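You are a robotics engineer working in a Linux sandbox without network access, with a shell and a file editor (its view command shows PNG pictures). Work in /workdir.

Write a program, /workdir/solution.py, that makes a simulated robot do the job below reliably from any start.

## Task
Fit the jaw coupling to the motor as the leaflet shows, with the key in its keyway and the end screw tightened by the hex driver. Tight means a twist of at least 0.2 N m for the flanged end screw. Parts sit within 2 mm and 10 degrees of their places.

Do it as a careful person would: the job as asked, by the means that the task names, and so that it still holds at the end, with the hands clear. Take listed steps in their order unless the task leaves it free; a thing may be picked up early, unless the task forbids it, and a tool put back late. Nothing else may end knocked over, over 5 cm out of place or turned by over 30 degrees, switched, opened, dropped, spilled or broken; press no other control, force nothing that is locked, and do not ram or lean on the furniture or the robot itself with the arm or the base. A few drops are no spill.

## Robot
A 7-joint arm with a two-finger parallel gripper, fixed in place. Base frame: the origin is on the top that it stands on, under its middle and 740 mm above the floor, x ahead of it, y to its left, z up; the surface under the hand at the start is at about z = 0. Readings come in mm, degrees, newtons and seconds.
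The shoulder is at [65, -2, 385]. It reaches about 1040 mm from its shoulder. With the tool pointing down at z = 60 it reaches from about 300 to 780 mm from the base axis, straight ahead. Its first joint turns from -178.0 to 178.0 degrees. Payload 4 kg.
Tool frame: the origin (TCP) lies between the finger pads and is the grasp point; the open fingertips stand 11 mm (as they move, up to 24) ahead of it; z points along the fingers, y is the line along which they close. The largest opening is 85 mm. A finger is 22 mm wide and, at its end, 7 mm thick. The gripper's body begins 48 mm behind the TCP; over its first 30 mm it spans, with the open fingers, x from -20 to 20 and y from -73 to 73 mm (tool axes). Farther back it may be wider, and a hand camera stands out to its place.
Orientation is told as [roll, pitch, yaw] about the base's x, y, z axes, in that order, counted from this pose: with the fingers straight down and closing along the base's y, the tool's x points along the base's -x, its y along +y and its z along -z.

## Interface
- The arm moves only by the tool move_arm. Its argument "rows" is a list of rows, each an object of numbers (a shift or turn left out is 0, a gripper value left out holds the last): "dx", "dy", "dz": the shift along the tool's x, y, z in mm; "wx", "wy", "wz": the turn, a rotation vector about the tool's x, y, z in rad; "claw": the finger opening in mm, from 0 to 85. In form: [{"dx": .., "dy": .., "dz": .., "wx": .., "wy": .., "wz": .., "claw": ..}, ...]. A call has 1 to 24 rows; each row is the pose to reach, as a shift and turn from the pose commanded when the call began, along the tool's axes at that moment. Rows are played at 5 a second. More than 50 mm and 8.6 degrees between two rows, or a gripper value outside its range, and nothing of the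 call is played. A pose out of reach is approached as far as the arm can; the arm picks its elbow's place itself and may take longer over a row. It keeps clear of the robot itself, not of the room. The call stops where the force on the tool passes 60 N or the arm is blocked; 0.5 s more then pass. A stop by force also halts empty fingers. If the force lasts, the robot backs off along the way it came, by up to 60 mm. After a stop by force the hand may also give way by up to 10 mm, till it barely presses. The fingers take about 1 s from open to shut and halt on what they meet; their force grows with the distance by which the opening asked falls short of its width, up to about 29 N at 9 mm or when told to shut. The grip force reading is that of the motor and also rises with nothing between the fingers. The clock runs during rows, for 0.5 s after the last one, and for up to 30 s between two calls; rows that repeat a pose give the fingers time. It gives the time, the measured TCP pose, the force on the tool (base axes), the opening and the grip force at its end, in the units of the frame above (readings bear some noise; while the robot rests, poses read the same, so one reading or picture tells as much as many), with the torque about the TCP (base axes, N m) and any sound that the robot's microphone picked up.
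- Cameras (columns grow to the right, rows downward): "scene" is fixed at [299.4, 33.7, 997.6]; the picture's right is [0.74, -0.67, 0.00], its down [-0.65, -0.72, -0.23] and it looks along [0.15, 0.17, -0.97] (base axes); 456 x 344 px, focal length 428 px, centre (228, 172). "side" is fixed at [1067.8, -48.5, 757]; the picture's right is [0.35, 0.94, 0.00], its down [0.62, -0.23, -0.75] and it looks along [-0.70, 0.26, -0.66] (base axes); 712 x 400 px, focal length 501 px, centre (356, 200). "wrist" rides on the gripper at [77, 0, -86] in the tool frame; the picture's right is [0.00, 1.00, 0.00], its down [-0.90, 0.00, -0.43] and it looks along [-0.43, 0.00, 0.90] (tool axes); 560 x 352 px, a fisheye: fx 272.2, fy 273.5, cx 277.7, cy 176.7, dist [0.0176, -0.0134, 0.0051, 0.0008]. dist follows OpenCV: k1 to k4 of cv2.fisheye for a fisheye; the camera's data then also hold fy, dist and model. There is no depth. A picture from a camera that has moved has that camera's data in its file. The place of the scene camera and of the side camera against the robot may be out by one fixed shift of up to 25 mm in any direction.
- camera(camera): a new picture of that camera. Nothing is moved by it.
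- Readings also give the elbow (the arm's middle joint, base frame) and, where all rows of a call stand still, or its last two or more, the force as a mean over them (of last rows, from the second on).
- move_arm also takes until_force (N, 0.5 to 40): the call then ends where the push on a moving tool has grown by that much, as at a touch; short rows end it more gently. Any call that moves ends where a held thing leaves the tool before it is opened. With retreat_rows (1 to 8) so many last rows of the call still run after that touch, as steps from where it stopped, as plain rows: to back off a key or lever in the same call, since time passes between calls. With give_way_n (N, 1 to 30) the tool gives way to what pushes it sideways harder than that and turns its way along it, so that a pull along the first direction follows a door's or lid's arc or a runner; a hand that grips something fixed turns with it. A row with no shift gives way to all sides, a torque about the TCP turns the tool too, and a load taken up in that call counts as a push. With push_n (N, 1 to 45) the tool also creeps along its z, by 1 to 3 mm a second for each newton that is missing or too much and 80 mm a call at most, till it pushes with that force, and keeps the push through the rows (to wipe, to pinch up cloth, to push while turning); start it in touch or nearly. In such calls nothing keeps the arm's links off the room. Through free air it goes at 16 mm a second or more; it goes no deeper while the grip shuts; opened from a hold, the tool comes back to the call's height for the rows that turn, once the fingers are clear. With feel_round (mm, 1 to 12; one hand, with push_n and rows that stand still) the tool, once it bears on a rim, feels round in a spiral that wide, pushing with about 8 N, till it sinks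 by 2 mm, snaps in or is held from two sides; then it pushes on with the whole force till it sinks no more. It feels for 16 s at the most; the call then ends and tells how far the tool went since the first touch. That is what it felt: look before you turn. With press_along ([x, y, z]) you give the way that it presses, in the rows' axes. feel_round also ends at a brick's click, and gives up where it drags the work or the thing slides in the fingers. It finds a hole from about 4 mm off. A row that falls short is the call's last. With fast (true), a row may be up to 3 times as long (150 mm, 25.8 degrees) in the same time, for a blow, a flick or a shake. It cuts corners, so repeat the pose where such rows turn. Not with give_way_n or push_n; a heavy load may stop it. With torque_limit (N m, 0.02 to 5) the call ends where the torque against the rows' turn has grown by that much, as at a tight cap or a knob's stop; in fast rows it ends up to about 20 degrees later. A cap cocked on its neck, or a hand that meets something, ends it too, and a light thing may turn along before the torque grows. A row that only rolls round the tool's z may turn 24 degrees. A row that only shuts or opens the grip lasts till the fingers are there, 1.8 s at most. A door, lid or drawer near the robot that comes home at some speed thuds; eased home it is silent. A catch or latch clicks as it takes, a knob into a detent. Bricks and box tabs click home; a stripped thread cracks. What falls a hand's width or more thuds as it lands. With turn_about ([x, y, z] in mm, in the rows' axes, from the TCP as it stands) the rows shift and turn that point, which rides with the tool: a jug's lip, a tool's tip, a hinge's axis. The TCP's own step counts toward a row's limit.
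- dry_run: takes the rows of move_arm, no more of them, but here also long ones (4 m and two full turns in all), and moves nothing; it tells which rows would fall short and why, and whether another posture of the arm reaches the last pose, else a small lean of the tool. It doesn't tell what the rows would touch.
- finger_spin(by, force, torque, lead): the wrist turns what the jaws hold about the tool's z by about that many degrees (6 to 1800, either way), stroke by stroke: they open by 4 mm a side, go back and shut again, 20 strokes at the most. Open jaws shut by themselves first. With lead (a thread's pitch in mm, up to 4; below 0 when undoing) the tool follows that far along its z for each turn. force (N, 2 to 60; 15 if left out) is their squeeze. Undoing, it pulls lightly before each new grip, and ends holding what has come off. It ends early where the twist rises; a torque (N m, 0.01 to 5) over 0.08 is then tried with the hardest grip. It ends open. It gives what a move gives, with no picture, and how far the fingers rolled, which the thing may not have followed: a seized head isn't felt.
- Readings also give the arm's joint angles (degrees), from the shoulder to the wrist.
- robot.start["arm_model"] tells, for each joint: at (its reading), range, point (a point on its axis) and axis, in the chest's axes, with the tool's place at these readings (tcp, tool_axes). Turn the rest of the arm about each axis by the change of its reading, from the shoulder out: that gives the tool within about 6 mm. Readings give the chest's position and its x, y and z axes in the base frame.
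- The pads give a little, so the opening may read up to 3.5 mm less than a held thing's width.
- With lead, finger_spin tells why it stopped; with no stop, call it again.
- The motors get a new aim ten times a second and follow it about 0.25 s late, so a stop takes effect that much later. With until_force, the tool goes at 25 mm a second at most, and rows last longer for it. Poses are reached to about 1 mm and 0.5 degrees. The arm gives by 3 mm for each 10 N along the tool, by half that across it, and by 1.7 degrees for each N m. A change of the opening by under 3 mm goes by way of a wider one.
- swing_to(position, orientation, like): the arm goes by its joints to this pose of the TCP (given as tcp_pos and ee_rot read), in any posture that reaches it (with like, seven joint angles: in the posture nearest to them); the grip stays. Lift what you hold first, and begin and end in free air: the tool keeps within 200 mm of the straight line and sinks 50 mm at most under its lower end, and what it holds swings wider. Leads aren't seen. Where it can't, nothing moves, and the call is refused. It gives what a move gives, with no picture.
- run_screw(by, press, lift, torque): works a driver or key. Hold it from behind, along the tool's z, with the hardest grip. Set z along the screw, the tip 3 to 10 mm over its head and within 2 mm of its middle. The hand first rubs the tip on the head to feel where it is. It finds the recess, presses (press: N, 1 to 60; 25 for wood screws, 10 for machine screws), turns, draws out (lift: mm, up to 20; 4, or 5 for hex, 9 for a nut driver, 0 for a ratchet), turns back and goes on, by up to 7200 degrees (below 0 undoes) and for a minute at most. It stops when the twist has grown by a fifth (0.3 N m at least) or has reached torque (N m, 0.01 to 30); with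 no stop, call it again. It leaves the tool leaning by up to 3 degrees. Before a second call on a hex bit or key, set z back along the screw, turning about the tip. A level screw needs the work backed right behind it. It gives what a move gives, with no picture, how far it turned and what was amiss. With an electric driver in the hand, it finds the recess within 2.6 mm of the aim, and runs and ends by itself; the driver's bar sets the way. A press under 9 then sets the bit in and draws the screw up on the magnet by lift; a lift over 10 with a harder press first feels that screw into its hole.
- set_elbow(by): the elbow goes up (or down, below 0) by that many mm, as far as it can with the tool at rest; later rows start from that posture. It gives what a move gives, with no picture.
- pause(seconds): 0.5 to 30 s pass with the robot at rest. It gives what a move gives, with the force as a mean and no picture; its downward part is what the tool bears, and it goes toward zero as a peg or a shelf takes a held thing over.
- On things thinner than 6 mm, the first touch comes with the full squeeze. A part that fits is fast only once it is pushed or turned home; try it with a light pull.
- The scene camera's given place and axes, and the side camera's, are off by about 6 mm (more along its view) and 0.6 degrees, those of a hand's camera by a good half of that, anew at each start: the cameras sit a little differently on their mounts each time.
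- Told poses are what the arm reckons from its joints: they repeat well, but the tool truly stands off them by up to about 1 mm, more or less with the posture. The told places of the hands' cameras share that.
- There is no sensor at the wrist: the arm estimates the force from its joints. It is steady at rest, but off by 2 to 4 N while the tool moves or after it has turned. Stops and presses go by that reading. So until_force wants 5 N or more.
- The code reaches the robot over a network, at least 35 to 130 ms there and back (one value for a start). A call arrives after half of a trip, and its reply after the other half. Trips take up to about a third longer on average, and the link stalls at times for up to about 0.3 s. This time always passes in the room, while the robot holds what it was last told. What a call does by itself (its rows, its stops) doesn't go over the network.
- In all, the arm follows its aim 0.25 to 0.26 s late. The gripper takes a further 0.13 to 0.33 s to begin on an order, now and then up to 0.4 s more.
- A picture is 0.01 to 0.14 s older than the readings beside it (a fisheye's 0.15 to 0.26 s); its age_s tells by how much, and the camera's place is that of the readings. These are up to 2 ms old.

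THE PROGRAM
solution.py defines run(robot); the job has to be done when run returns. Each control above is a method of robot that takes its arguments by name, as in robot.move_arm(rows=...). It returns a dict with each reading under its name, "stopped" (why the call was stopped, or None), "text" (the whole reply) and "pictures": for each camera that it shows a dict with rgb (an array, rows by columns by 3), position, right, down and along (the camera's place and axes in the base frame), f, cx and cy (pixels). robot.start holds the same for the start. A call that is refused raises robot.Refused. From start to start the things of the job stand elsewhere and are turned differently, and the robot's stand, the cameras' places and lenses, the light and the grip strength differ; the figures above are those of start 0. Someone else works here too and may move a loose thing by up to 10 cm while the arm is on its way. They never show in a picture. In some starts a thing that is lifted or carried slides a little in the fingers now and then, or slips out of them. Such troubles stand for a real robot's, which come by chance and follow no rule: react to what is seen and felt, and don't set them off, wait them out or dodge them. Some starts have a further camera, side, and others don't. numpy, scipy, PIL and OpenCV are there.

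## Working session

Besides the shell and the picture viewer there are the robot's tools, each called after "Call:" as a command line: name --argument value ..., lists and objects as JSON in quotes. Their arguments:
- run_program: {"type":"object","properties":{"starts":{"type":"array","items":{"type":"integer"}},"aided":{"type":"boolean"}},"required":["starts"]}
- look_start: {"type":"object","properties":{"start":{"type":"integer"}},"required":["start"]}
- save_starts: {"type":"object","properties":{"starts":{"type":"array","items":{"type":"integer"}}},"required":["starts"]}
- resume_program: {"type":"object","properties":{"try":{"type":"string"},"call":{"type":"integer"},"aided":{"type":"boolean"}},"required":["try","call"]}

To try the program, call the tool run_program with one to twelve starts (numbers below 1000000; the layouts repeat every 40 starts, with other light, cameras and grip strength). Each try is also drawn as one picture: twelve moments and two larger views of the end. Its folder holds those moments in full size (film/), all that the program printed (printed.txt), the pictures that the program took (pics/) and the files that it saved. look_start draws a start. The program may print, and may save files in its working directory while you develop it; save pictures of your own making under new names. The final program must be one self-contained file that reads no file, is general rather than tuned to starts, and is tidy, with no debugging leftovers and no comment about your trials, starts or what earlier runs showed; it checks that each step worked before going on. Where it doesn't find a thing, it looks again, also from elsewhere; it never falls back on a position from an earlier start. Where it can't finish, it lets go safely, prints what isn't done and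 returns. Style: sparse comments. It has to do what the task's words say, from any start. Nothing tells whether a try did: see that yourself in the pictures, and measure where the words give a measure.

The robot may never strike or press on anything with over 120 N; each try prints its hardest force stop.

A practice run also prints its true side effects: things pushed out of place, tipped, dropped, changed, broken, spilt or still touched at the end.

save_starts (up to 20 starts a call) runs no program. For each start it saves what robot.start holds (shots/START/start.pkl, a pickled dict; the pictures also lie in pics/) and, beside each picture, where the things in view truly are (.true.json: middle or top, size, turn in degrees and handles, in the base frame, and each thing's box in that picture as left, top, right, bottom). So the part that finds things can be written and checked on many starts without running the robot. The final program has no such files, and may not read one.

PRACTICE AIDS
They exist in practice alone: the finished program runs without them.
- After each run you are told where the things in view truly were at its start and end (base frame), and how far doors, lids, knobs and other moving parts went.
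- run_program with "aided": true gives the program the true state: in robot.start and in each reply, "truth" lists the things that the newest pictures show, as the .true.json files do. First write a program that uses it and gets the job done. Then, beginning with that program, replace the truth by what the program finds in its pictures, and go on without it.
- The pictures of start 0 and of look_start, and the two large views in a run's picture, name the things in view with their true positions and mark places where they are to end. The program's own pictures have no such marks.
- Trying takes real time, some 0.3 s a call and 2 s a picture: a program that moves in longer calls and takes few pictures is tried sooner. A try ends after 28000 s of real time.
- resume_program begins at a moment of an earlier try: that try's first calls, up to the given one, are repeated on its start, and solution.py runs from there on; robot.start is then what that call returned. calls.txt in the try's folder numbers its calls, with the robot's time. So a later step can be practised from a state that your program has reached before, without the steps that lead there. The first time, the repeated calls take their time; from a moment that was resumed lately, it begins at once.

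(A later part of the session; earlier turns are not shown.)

```bash
cd /workdir/dev; cat src/6_bench.py
```

```text
# ---------------------------------------------------------------- the bench: what is where, and moving among it

FREE_AIR = 330


def over_bench(pose, width):
    lowest = [apply(hand_frame(pose), piece)[:, 2].min() for piece in hand_shape(round(width)).pieces]
    return min(lowest) > 0.4 and min(lowest[6:]) > 8


def alike(views, before):
    """The views that were taken from where those before were, each with its forerunner."""
    return [(v, old) for v, old in zip(views, before) if v and old and norm(v.eye - old.eye) < 8]


class Bench:
    def __init__(self, robot):
        self.arm = Arm(robot)
        self.where = {PLINTH: np.eye(4)}
        self.held, self.hold, self.held_width = None, None, 0.0
        self.bare, self.last_seen = [], {}
        self.before = [], {}  # views of the motor after the last step, and what was where then
        self.bare_foot = []   # views of the motor's foot at the outset
        self.searches = 0
        self.astray = None    # a part that does not rest on the bench alone

    def others(self, *left_out):
        return [(shape, T) for shape, T in self.where.items() if shape not in left_out]

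    def in_front(self, view, shape):
        """What may hide that shape in the view."""
        return self.others(shape) + ([(self.held.shape, view.hand @ self.hold)] if self.held else [])

    def gap(self, pose, width, *left_out):
        """How far the hand keeps from the things on the bench; negative if it would meet the bench itself."""
        return clearance(hand_shape(round(width)), hand_frame(pose), self.others(*left_out)) if over_bench(pose, width) else -1.0

    def load_gap(self, pose):
        return clearance(self.held.shape, hand_frame(pose) @ self.hold, self.others()) if self.held else 30

    def route(self, goal, width):
        def gap(pose):
            return min(self.load_gap(pose), self.gap(pose, width))

        start = self.arm.pose
        tight = min(gap(start), gap(goal), 14) - 4
        if norm(goal[:3] - start[:3]) < 80 and len(line(start, goal, 80)) == 1:
            if all(gap(p) > max(tight, 0.3) for p in line(start, goal, 8)):
                return [goal]
        for height in sorted({max(start[2], goal[2], h) for h in range(0, 500, 55)}):
            a, b = (in_reach(np.r_[p[:2], height, p[3:]]) for p in (start, goal))
            up, over, down = ([in_reach(p) for p in leg] for leg in (line(start, a), arc(a, b), line(b, goal)))
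            short = len(over) == 1
            legs = ([a] + over, tight if short else 16), (up, tight), (down, max(tight, 0.3))
            if all(gap(p) > least for leg, least in legs for p in leg):
                return up + over + down
        return None

    def travel(self, goal, width=None):
        """width is the opening that an empty hand takes on the way."""
        goal = in_reach(goal)
        for _ in range(3):
            path = self.route(goal, max(width or 0, self.arm.width))
            if path is None:
                break
            arrived = self.arm.play(path, claw=width)
            self.check_hold(wait=not arrived)
            if self.arm.stopped:
                break
            if self.arm.flipped() or not arrived:
                self.arm.unwind(to_polar(goal)[1])
            else:
                return
        raise Trouble('the way is blocked')

    def move(self, pose, tolerance=1.5):
        arm = self.arm
        for _ in range(4):
            if norm(arm.pose[:3] - pose[:3]) < tolerance and turned(arm.T, hand_frame(pose)) < tolerance:
                return
            self.check_hold(wait=not arm.play([pose]))
        if norm(arm.pose[:3] - pose[:3]) > 3:
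            raise Trouble('the arm does not get to its goal')

    def rise(self, by):
        """Goes straight up, but no higher than into free air."""
        self.move(in_reach(raised(self.arm.pose, np.clip(FREE_AIR - self.arm.pose[2], 0, by))))

    def way_out(self, pose, width, load=None, hold=None):
        """The steepest direction, between the planes of the fingers, in which the hand and its load leave that pose; or None."""
        def room(way, by):
            there = backed(pose, way, by)
            loaded = clearance(load, hand_frame(there) @ hold, self.others(load)) if load and by > 35 else 30
            return min(self.gap(there, width, load), loaded)

        least = np.clip(room(Z, 0) - 0.7, 0.2, 2)
        for lean in (0, 15, -15, 30, -30, 45, -45, 60, -60):
            way = -hand_frame([0, 0, 0, pose[3], lean])[:3, 2]
            if all(room(way, by) > (4 if by > 35 else least) for by in (60, 20, 4, 10, 30, 40, 50, 75, 90, 105, 120)):
                return way
        return None

    def retreat(self, by):
        """Takes the hand up, or out from under what hangs over it."""
        way = self.way_out(self.arm.pose, self.arm.width, self.held and self.held.shape, self.hold)
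        if way is None or way[2] > 0.99:
            self.rise(by)
        else:
            self.move(in_reach(backed(self.arm.pose, way, 120)))

    def feel(self, pose, force, step):
        """Goes gently toward the pose; True if it touched something on the way."""
        touched = not self.arm.play(line(self.arm.pose, pose, step), until_force=force)
        self.check_hold()
        return touched

    def check_hold(self, wait=False):
        if self.held and wait:
            self.arm.rest()
        if self.held and self.arm.width < self.held_width - 3:
            part, self.held = self.held, None
            self.lose(part, self.arm.T @ self.hold)
            raise Slip(f'the {part.name} slipped out of the fingers')

    def view_of(self, point, distance, yaw=0.0, tilt=-13.0):
        """A picture of the point from about that distance; None if the arm cannot get there."""
        width = self.arm.width if self.held else 85
        polar = to_polar(vantage(point, distance, heading(point - SHOULDER) + 180 + yaw, tilt))
        pose = in_reach(from_polar(np.clip(polar, [230, -95, 0, -150, -40], [800, 92, 500, 150, 40])))
        while min(self.gap(pose, width), self.load_gap(pose)) < 20:
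            pose = in_reach(raised(pose, 30))
        path = self.route(pose, width)
        if path is None or not self.arm.can_follow(path):
            return None
        self.travel(pose, None if self.held else width)
        return self.arm.look()

    def sweep(self, centre, wide=1.0):
        bearing = heading(centre - SHOULDER)
        stops = [(out, side * 160) for side in (-1, 1) for out in (-220, -70, 80, 230)[::-side]]
        points = [centre * [1, 1, 0] + wide * (out * radial(bearing) + side * radial(bearing + 90)) for out, side in stops]
        return [v for point in points if (v := self.view_of(point, 410))]

    def find_motor(self):
        """Looks where the fixed camera aims first, then all along the bench."""
        scene = self.arm.robot.start['pictures']['scene']
        eye, along = np.array(scene['position']), np.array(scene['along'])
        aim = heading(eye - along * eye[2] / along[2] - SHOULDER)
        self.arm.unwind(aim)
        for bearing in (aim, 0, 40, 80, -40, -80):
            self.travel(from_polar([480, bearing, 400, 0, -13]), 85)
            first = self.arm.look()
            for _, xy in motor_spots([first], SHOULDER + 500 * radial(bearing)):
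                view = self.view_of(np.r_[xy, 125], 270)
                value, T = scan(MOTOR, [view], upright(*xy), 21, 1.5, np.arange(0, 90, 3)) if view else (0, None)
                if value > 0.45:
                    return slid(T, *fit(MOTOR, [view], lambda x, v: slid(T, *x), [3, 3, 3])), [view, first]
        raise Trouble('the motor is not to be seen')

    def survey(self):
        motor, first = self.find_motor()
        centre = motor[:3, 3]
        views = [self.view_of(centre + 125 * Z, 190, yaw, tilt) for yaw, tilt in ((-45, -10), (-135, 10), (45, 10), (135, -10))]
        views = [v for v in views if v] + first + self.sweep(centre)
        self.arm.mount, self.where[MOTOR] = calibrate(views, motor)
        for shape, find in ((LEAFLET, find_leaflet), (STAND, find_stand)):
            self.note(shape, find(views, centre, self.others(shape)))
            if shape not in self.where:
                views += self.sweep(centre, 1.7)
                self.note(shape, find(views, centre, self.others()))
        self.bare = bare_spots(views, centre)
        for part in (HEX_DRIVER, *PARTS):
            self.note(part.shape, locate(part, views, centre, 440, self.others()))
        self.bare_foot = self.round_foot()
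        self.before = self.round_motor(), dict(self.where)

    def note(self, shape, T):
        if T is None:
            self.where.pop(shape, None)
        else:
            self.where[shape] = T

    def stand_moved(self, views):
        """Notes the stand anew, and says so, if the views clearly have it somewhere else."""
        others = self.in_front(views[-1], STAND)
        if STAND in self.where and agreement(STAND, views, self.where[STAND][None], others)[0] > 0.45:
            return False
        T = find_stand(views, views[-1].eye, others)
        if T is None or agreement(STAND, views, T[None], others)[0] < 0.55:
            return False
        self.where[STAND] = T
        return True

    def examine(self, part, spot, half):
        """Looks for the part round that spot from three sides, which also tells how it rests."""
        views = [v for yaw in (-80, 0, 80) if (v := self.view_of(spot * [1, 1, 0], 250, yaw, 12))]
        if views and part is HEX_DRIVER:
            self.stand_moved(views)
        T = locate(part, views, spot, half, self.others()) if views else None
        self.note(part.shape, T if T is not None and clearance(part.shape, T, [(MOTOR, self.where[MOTOR])]) > -3 else None)
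        return part.shape in self.where

    def round_motor(self):
        return [self.view_of(apply(self.where[MOTOR], 135 * Z), 190, yaw, 12) for yaw in (-130, -45, 45, 130)]

    def round_foot(self):
        centre = self.where[MOTOR][:3, 3]
        bearing = heading(centre - SHOULDER)
        return [self.view_of(centre + 60 * radial(bearing + side), 260, side, 12) for side in range(158, -160, -45)]

    def examine_motor(self, part):
        """Looks whether the part has fallen on the motor, by what has changed there since the last step."""
        pairs = alike(self.round_motor(), self.before[0])
        former = apply(self.before[1].get(part.shape, np.eye(4)), part.shape.middle)
        if len(pairs) > 1 and (T := rummage(part, *zip(*pairs), self.where[MOTOR], former, self.others())) is not None:
            self.where[part.shape], self.astray = T, part
        return part.shape in self.where

    def examine_foot(self, part):
        pairs = alike(self.round_foot(), self.bare_foot)
        if pairs and (T := at_foot(part, *zip(*pairs), self.where[MOTOR], self.others())) is not None:
            self.where[part.shape], self.astray = T, part
        return part.shape in self.where

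    def search(self, part):
        """Looks round where the part last was, then over the bench, on the motor, and farther out."""
        def on_bench(wide, half):
            centre = self.where[MOTOR][:3, 3]
            views = self.sweep(centre, wide)
            guesses = (locate(part, some, centre, half, self.others()) for some in [views] + [[v] for v in views if wide > 1])
            return any(T is not None and self.examine(part, apply(T, part.shape.middle), 70) for T in guesses)

        near = part in self.last_seen and self.examine(part, self.last_seen[part], 160)
        self.searches += 1
        at_motor = (self.examine_foot, self.examine_motor)[::(-1) ** self.searches]
        if not (near or on_bench(1.0, 440) or any(look(part) for look in at_motor) or on_bench(1.7, 700)):
            raise Trouble(f'the {part.name} is not to be seen')

    def lose(self, part, T):
        """Forgets the part's pose, but not that it was last at T."""
        self.last_seen[part], self.astray = apply(T, part.shape.middle), None
        self.note(part.shape, None)
```

```bash
cd /workdir/dev; cat src/7_hands.py
```

```text
# ---------------------------------------------------------------- picking up and putting down

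DRAW = 70


def pose_for(T, hold):
    """The hand pose that brings a part, held so, to T."""
    pose = hand_pose(T @ inv(hold))
    pose[:3] += T[:3, 3] - (hand_frame(pose) @ hold)[:3, 3]
    return pose


def awkward(pose):
    return 0.012 * abs(to_polar(pose)[3]) + 0.05 * abs(pose[4])


def pinch_of(hold, ahead=12):
    """The point of a held part's axis that lies that far ahead of the TCP, between the pads, in the part's own frame."""
    return Z * apply(inv(hold), ahead * Z)[2]


def bite(points, tip):
    """How far points, given in the tool frame, lie inside the outline of pads that end at tip."""
    return np.minimum(11 - abs(points[:, 0]), tip - points[:, 2])


def pinches(shape, T, most_slant):
    """All the ways in which the pads would meet the shape at T about face to face: hand pose, width and firmness."""
    size = np.ptp(shape.points, axis=0).max()
    depths = [depth for depth in (3.4, 4.4, 5.5, 7.5, 11, 15, 19, 25) if depth < 0.65 * size]
    for yaw, tilt in product(range(0, 360, 10), (0, -15, 15, -30, 30, -45, 45, -60)):
        axes = hand_frame([*apply(T, shape.middle), yaw, tilt])
        local = apply(inv(axes) @ T, shape.points)
        for aside, depth in product(size * np.linspace(-0.7, 0.7, 9), depths):
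            inside = local[abs(local[:, 0] - aside) < 11] - aside * X
            if not len(inside):
                continue
            tip = inside[:, 2].min() + depth
            inside = inside[inside[:, 2] < tip]
            y, deep = inside[:, 1], bite(inside, tip)
            left, right = (side & (deep > 1.8) for side in (y > y.max() - 0.2, y < y.min() + 0.2))
            if left.any() and right.any() and 4 < np.ptp(y) < 70:
                slant = cdist(inside[left, ::2], inside[right, ::2]).min() / np.ptp(y)
                if slant < most_slant:
                    pose = np.r_[apply(axes, [aside, (y.max() + y.min()) / 2, tip - fingertip(np.ptp(y))]), yaw, tilt]
                    lever = norm(inside[left | right, ::2].mean(0) + [aside, 0])
                    yield pose, np.ptp(y), min(deep[left].max(), deep[right].max(), 5) - 10 * slant - lever / 7


def squared(part, hold):
    """The hold as it becomes when the flat pads have closed on the part."""
    across, pinch = hold[1, :3], apply(hold, pinch_of(hold, 18))
    flat = part is SHAFT_KEY or abs(across[2]) > 0.85
    face = hold[:3, :3] @ (across * (abs(across) == abs(across).max() if flat else [1, 1, 0]))
    if face[1] < 0.85:
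        return hold
    return shift(*pinch * [1, 0, 1]) @ turn(np.cross(face / norm(face), Y), np.degrees(1)) @ shift(*-pinch) @ hold


def tipped(part, T):
    return tilt_of(right_way_up(part, T))


def rests(part, hold, width):
    """The poses in which a part, held so, can be left on the bench by leaning the hand."""
    stable = part.fallen + (0,) * (part is not HEX_DRIVER)
    plumb = -np.degrees(np.arctan2(hold[0, 2], -hold[2, 2]))
    tilts = {round(wrap(plumb + side * goal)) for goal in (0, *part.fallen, 180) for side in (1, -1)}
    for tilt in (0,) if abs(hold[1, 2]) > 0.9 else tilts:
        rest = grounded(part.shape, hand_frame([0, 0, 0, 0, tilt]) @ hold)
        if abs(tilt) < 59 and min(abs(tipped(part, rest) - goal) for goal in stable) < 4 and over_bench(pose_for(rest, hold), width + 12):
            yield rest


@dataclass
class Grasp:
    hold: np.ndarray  # the part's pose in the tool frame
    width: float
    opening: float
    merit: float
    way: np.ndarray = None  # the direction from which the hand comes


class Hands(Bench):
    taken = None   # the hold as last known for sure
    caution = 0.0  # more room for the hand after it has met something
    missed = ()    # the hand's poses in the grasps that have just failed
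    fitted = frozenset()

    def grasp_at(self, part, T, pose, width, merit, rooms):
        """The grasp with the hand at that pose, opened by as much as there is room for; None if there is none."""
        if reachable(pose) and reachable(raised(pose, 60)):
            merit -= awkward(pose) + 6 * sum(turned(hand_frame(pose), old) < 15 for old in self.missed)
            for room, least in rooms:
                gap = self.gap(pose, width + room, part.shape)
                if gap > least + self.caution and self.gap(pose, width, part.shape) > 0.2:
                    return Grasp(inv(hand_frame(pose)) @ T, width, width + room, merit + min(gap, 12) / 2 + room / 3)
        return None

    def grasps(self, part, T, grip, tilts):
        """The usual grasps of the part at T that the arm reaches and that touch nothing else."""
        height, depth, width = grip
        over_flange = grip == END_SCREW.grip
        floor = T[2, 3] + 18 if over_flange else apply(T, part.shape.points)[:, 2].min() + 0.9
        rooms = [(23 if over_flange else 16, 7), (7, 1.5)] + [(6, 0.4)] * (part is self.astray)
        yaws = heading(T[:3, 2]) + np.array([0, 180]) if 20 < tilt_of(T) < 160 else heading(T[:3, 0]) + 90 + np.array(part.faces)
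        for yaw, tilt in product(yaws, tilts):
            pose = np.r_[apply(T, height * Z) - (fingertip(width) - depth) * hand_frame([0, 0, 0, yaw, tilt])[:3, 2], yaw, tilt]
            pose[2] += max(0, floor - apply(hand_frame(pose), hand_shape(width).points)[:, 2].min())
            points = apply(inv(hand_frame(pose)) @ T, part.shape.points)
            points, level = points[abs(points[:, 1]) > width / 2 - 1.5], radial(yaw) @ hand_frame(pose)[:3, :3]
            overlaps = [bite(points + off * level, fingertip(width)).max(initial=0) for off in (0, -2.5, 2.5)]
            firmness = min(overlaps[0], 5) + min(*overlaps, 3.5)
            if overlaps[0] > 2.2 and (grasp := self.grasp_at(part, T, pose, width, firmness, rooms)):
                yield grasp

    def any_grasps(self, part, T):
        """The usual grasps by which a part at T can be moved, whether or not they serve to fit it."""
        fallen = tilt_of(T) > 20
        tilts = (0, -15, 15, -30, 30, -45, 45, -55, 55) if fallen else (0, -8, 8, -14, 14, -22, 22, -32, 32)
        grips = [part.grip]
        if part is SHAFT_KEY:
            grips = [(along, *part.grip[1:]) for along in ((12, 10, 14, 8, 16, 5, 19) if fallen else (18, 21))]
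        elif part is END_SCREW:
            grips = [FLANGE_GRIP] if fallen else [FLANGE_GRIP, part.grip]
        return [grasp for grip in grips for grasp in self.grasps(part, T, grip, tilts)]

    def odd_grasp(self, part, T, most_slant):
        """The best grasp of any kind, for a part that offers none of the usual ones; None if there is none."""
        grasps = (self.grasp_at(part, T, *pinch, ((7, 1.5), (4, 0.3))) for pinch in pinches(part.shape, T, most_slant))
        return next((g for g in sorted(filter(None, grasps), key=lambda g: -g.merit)[:60] if self.can_take(part, T, g)), None)

    def can_reach(self, pose, width, way=Z):
        stops = [backed(pose, way, by) for by in (120, 60, 0)[int(way[2] > 0.99):]]
        path = self.route(in_reach(stops[0]), width)
        return path is not None and self.arm.can_follow(path + stops[1:])

    def can_take(self, part, T, grasp):
        """Whether the hand gets to the grasp and away with the part; notes the way in the grasp."""
        pose = pose_for(T, grasp.hold)
        grasp.way = self.way_out(pose, grasp.opening, part.shape, grasp.hold)
        return grasp.way is not None and self.can_reach(pose, grasp.opening, grasp.way)

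    def follow(self, part, views):
        """Corrects the part's pose from the views; False if the newest shows that it has been moved."""
        old, others = self.where[part.shape], self.others(part.shape)
        if part is self.astray or tilt_of(old) > 20:
            T = self.where[part.shape] = refine(part, views, scan(part.shape, views, old, 2, 1, others=others)[1], others)
            return agreement(part.shape, views[-1:], T[None], others)[0] > 0.25
        spot = apply(old, part.shape.middle)
        for some, half in ((views[-1:], 130), (views, 50))[:len(views)]:
            seen = locate(part, some, spot, half, others, tilt_of(old))
            if seen is None or norm(apply(seen, part.shape.middle) - spot) > 8:
                return False
        jaws_hidden = part is PUMP_HUB and self.arm.pose[4] < -5
        self.where[part.shape] = like(part, seen, old, 0 if jaws_hidden else part.period)
        return angle_between(self.where[part.shape][:3, 2], old[:3, 2]) < 25

    def grip(self, part, grasp):
        """Closes on the part, watching it on the way in. False if it is no longer to be had that way."""
        def goal(back):
            return backed(pose_for(self.where[part.shape], grasp.hold), grasp.way, back)

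        def open_way():
            return reachable(goal(0)) and min(self.gap(goal(back), grasp.opening, part.shape) for back in (0, 10, 25, 40, 60)) > 0

        views, others = [], self.others(part.shape)
        for back in (120, 60):
            self.travel(goal(back), grasp.opening)
            views.append(self.arm.look())
            if not self.follow(part, views):
                self.lose(part, self.where[part.shape])
            if part.shape not in self.where or not open_way():
                self.retreat(0)
                return False
        self.move(goal(55), 0.7)
        touched = self.feel(goal(0), 12, step=5)
        views.append(self.arm.look())
        T = self.where[part.shape] = refine(part, views, self.where[part.shape], others)
        before, now = (agreement(part.shape, [v], T[None], others)[0] for v in views[1:])
        if not touched and now > 0.5 * before:
            free = next((goal(back) for back in (0, 0.5, 1, 1.5) if self.gap(goal(back), grasp.opening, part.shape) > -0.5), None)
            if free is not None:
                self.move(free, 0.3)
            if self.close_on(part, grasp.width):
                return True
            self.arm.claw(grasp.opening)
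        self.caution += 3 * touched * (part is not self.astray)
        self.missed += (self.arm.T,)
        self.lose(part, T)
        self.retreat(60)
        return False

    def close_on(self, part, width):
        self.arm.claw(0)
        if abs(self.arm.width - width) > 2.5:
            return False
        self.held, self.held_width, self.caution, self.astray, self.missed = part, self.arm.width, 0.0, None, ()
        self.hold = self.taken = squared(part, inv(self.arm.T) @ self.where.pop(part.shape))
        return True

    def inspect_hold(self):
        """Looks how the part sits in the fingers now, and whether it has slid or turned; gives the picture."""
        view = self.arm.look()
        self.check_hold()
        part, others, taken = self.held, self.others(), view.hand @ self.taken
        large = part in (MOTOR_HUB, PUMP_HUB, COUPLING_SPIDER)
        axes = upright(*apply(taken, pinch_of(self.taken)), self.arm.pose[3])

        def moved(x):
            return axes @ nudge(np.r_[x[:5], 0]) @ inv(axes) @ taken @ turn(Z, x[5])

        def value(x):
            return agreement(part.shape, [view], moved(x)[None], others)[0]

        def fitted(start, spread):
            return start + fit(part.shape, [view], lambda x, v: moved(start + x), spread, others=others)

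        spread = [0.6, 0.3, 0.4, 0.01, 0.7, 2 if large else 0.01]
        x = fitted(np.zeros(6), spread)
        if part is SHAFT_KEY and abs(self.arm.pose[4]) < 20:
            start = max((np.r_[off, np.zeros(5)] for off in np.arange(-7, 7.1, 0.5)), key=value)
            if value(start) > value(x) + 0.25:
                x = fitted(start, spread)
                self.taken = inv(view.hand) @ moved(x)
        elif large:
            grid = np.array([(a, 0, 0, 0, b, 0) for a, b in product((0, -0.8, 0.8, -1.6, 1.6), (0, -2, 2, -4, 4, -7, 7, -10, 10))], float)
            poses, drops = np.array([moved(g) for g in grid]), np.arange(0, 24, 0.5)
            values = np.array([agreement(part.shape, [view], shift(z=-d) @ poses, others) for d in drops])
            drop, best = np.unravel_index((values - 0.004 * norm(grid * [3, 0, 0, 0, 1, 0], axis=1)).argmax(), values.shape)
            spins = np.arange(-60, 60, 2) if part is PUMP_HUB else np.arange(-20, 21, 2)
            for start in (x, grid[best] - [0, 0, drops[drop], 0, 0, 0]):
                other = fitted(max((np.r_[start[:5], spin] for spin in spins), key=value), [0.7, 0.4, 0.8, 0.01, 1.5, 2])
                if value(other) > value(x) + 0.06:
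                    x, self.taken = other, inv(view.hand) @ moved(other)
        self.hold = inv(view.hand) @ moved(x)
        return view

    def let_go(self, ease):
        part, self.held = self.held, None
        self.where[part.shape] = self.arm.T @ self.hold
        self.arm.claw(min(self.arm.width + ease, 85))
        self.arm.rest()

    def free_spots(self, near, *left_out):
        """Spots of bare bench within easy reach, some way apart, the nearest first."""
        spots = []
        for xy in sorted((xy for xy in self.bare if 320 < norm(xy - SHOULDER[:2]) < 650), key=lambda xy: norm(xy - near[:2])):
            if all(norm(xy - spot) > 55 for spot in spots) and clearance(ELBOW_ROOM, upright(*xy), self.others(*left_out)) > 5:
                spots.append(xy)
                if len(spots) == 16:
                    break
        return spots

    def placings(self, part, rest, hold, width, spots):
        """Where on those spots the hand can put down a part that it holds so and that is to rest so; the best first."""
        goals = [(i, upright(*xy, 0, yaw) @ rest) for i, xy in enumerate(spots) for yaw in range(0, 360, 30)]
        for _, goal in sorted(goals, key=lambda g: 0.15 * g[0] + awkward(pose_for(g[1], hold))):
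            pose = pose_for(goal, hold)
            room = min(self.gap(pose, width + 12, part.shape), clearance(part.shape, goal, self.others(part.shape)))
            if reachable(pose) and reachable(raised(pose, 30)) and room > 10:
                yield goal

    def set_aside(self, part, usable, make_room=True):
        """Moves a part that is out of reach, hemmed in or fallen to where usable(T) holds, or a step toward that."""
        T = self.where[part.shape]
        spots, judged = self.free_spots(T[:3, 3], part.shape), {}

        def helps(goal):
            goal = right_way_up(part, goal)
            key = tuple((goal[:3, 2:] * [4, 0.1]).round().flat)
            if key not in judged:
                next_tilts = (tipped(part, rest) for g in self.any_grasps(part, goal) for rest in rests(part, g.hold, g.width))
                judged[key] = usable(goal) or any(tilt < tilt_of(goal) - 20 for tilt in next_tilts)
            return judged[key]

        def rating(grasp, rest):
            tilt = tipped(part, rest)
            return grasp.merit - 0.1 * abs(pinch_of(grasp.hold)[2] - part.shape.middle[2]) + 20 * (tilt < 8) - tilt / 9

        small = part in (SHAFT_KEY, END_SCREW) and apply(T, part.shape.middle)[2] < 25
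        if small and len(self.missed) > 1 and self.draw_clear(part, T):
            return
        ways = [(g, rest) for g in self.any_grasps(part, T) for rest in rests(part, squared(part, g.hold), g.width)]
        for grasp, rest in sorted(ways, key=lambda way: -rating(*way))[:30]:
            goal = next(filter(helps, islice(self.placings(part, rest, squared(part, grasp.hold), grasp.width, spots), 70)), None)
            if goal is not None and self.can_take(part, T, grasp):
                if self.grip(part, grasp) and self.comes_free(grasp.way):
                    self.put_down(goal)
                return
        if small and self.draw_clear(part, T):
            return
        if grasp := self.odd_grasp(part, T, 0.35) or self.odd_grasp(part, T, 1.0):
            if self.grip(part, grasp) and self.comes_free(grasp.way):
                self.lay_down()
            return
        self.lose(part, T)
        for other in set(PARTS) - self.fitted if make_room else ():
            if other.shape in self.where and clearance(part.shape, T, [(other.shape, self.where[other.shape])]) < 20:
                self.set_aside(other, lambda goal: norm(goal[:2, 3] - T[:2, 3]) > 100, make_room=False)
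                return
        raise Trouble(f'the {part.name} lies where the hand cannot take it')

    def draws(self, part, T):
        """The ways to draw a part at T into the open under the shut fingertips: merit, the hand's pose on the part, direction."""
        others, points = self.others(part.shape), apply(T, part.shape.points)
        top = points[points[:, 2] > points[:, 2].max() - 1]
        for bearing in range(0, 360, 15):
            out, end = radial(bearing), top.mean(0) + DRAW * radial(bearing)
            room = [clearance(part.shape, shift(*by * out + Z) @ T, others) for by in (0, 4, 10, 20, 35, 50, DRAW)]
            if min(room) < min(room[0], 2) - 0.5 or room[-1] < 20 or cdist([end[:2]], self.bare).min() > 50:
                continue
            for lean, side, ahead in product((0, 15, 30, 45), (-1, 1), (-1, 3, 7)):
                pose = np.array([0.0, 0, 0, bearing + 90 + 90 * side, side * lean])
                tips = apply(hand_frame(pose), hand_shape(0).points)
                pose[:3] = top.mean(0) + ahead * out - tips[tips[:, 2] < tips[:, 2].min() + 0.5].mean(0)
                if ahead < np.ptp(top @ out) / 2 - 3 and reachable(pose) and reachable(backed(pose, out, DRAW)):
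                    gap = min(self.gap(backed(pose, out, by), 0, part.shape) for by in (0, 15, 40, DRAW))
                    if gap > 0.5:
                        yield min(gap, 5) + room[-1] / 5 - abs(to_polar(end_pose := backed(pose, out, DRAW))[0] - 480) / 60 - awkward(end_pose) - ahead / 2, pose, out

    def draw_clear(self, part, T):
        """Draws a small part that the fingers cannot get round into the open; False if there is no way to."""
        for _, pose, out in sorted(self.draws(part, T), key=lambda draw: -draw[0])[:20]:
            if (way := self.way_out(pose, 0, part.shape, inv(hand_frame(pose)) @ T)) is not None and self.can_reach(pose, 0, way):
                for back in (120, 50):
                    self.travel(backed(pose, way, back), 0)
                self.feel(backed(pose, way, -2), 6, step=2.5)
                self.arm.play(line(self.arm.pose, backed(self.arm.pose, out, DRAW), 3), push_n=4, press_along=(-self.arm.T[2, :3]).tolist())
                self.lose(part, shift(*DRAW / 2 * out) @ T)
                self.missed = ()
                self.rise(80)
                return True
        return False

    def comes_free(self, way):
        """Lifts what the hand has taken, gently at first; lets it go again if it holds fast."""
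        part, T = self.held, self.arm.T @ self.hold
        stuck = self.feel(backed(self.arm.pose, way, 10), 20, step=2.5)
        if stuck:
            self.let_go(6)
            self.lose(part, T)
        self.retreat(25)
        return not stuck

    def put_down(self, T):
        part = self.held
        self.travel(raised(pose_for(T, self.hold), 35))
        self.inspect_hold()
        self.feel(raised(pose_for(T, self.hold), 6), 6, step=3)
        for _ in range(3):
            self.feel(raised(pose_for(T, self.hold), -2.5), 6, step=0.7)
            if (self.arm.T @ self.hold)[2, 3] < T[2, 3] + 1.5:
                break
        self.let_go(12)
        self.where[part.shape] = right_way_up(part, T)
        self.rise(60)
        if abs(self.arm.pose[4]) > 30:
            self.travel(np.r_[raised(self.arm.pose, 90)[:4], 0])

    def lay_down(self):
        """Puts what the hand holds on a free spot of the bench."""
        if not self.held:
            return
        self.rise(30)
        part, hold, width = self.held, self.hold, self.held_width
        spots = self.free_spots(self.arm.pose)
        stable = sorted(rests(part, hold, width), key=lambda rest: tipped(part, rest) + abs(pose_for(rest, hold)[4]) / 9)
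        tilts = (-50, 50) if part is HEX_DRIVER else (self.arm.pose[4], 0)
        for rest in stable + [grounded(part.shape, hand_frame([0, 0, 0, 0, tilt]) @ hold) for tilt in tilts]:
            for goal in islice(self.placings(part, rest, hold, width, spots), 8):
                if self.can_reach(pose_for(goal, hold), width):
                    return self.put_down(goal)
        raise Trouble(f'there is no place to put the {part.name} down')

    def fetch(self, part, merit, tilts=(0,)):
        """Ends with the part in the hand, by the grasp that merit(hold) rates best; it gives None for a useless one."""
        def useful(T):
            return ((g.merit + m, g) for g in self.grasps(part, T, part.grip, tilts) if (m := merit(g.hold)) is not None)

        for _ in range(9):
            if part.shape not in self.where:
                self.search(part)
            T = self.where[part.shape]
            best = [] if part is self.astray else [g for _, g in sorted(useful(T), key=lambda rated: -rated[0])[:12]]
            grasp = next((g for g in best if self.can_take(part, T, g) and g.way[2] > 0.99), None)
            if grasp is None:
                self.set_aside(part, lambda goal: any(useful(goal)))
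            elif self.grip(part, grasp):
                return
        raise Trouble(f'the {part.name} could not be picked up')
```

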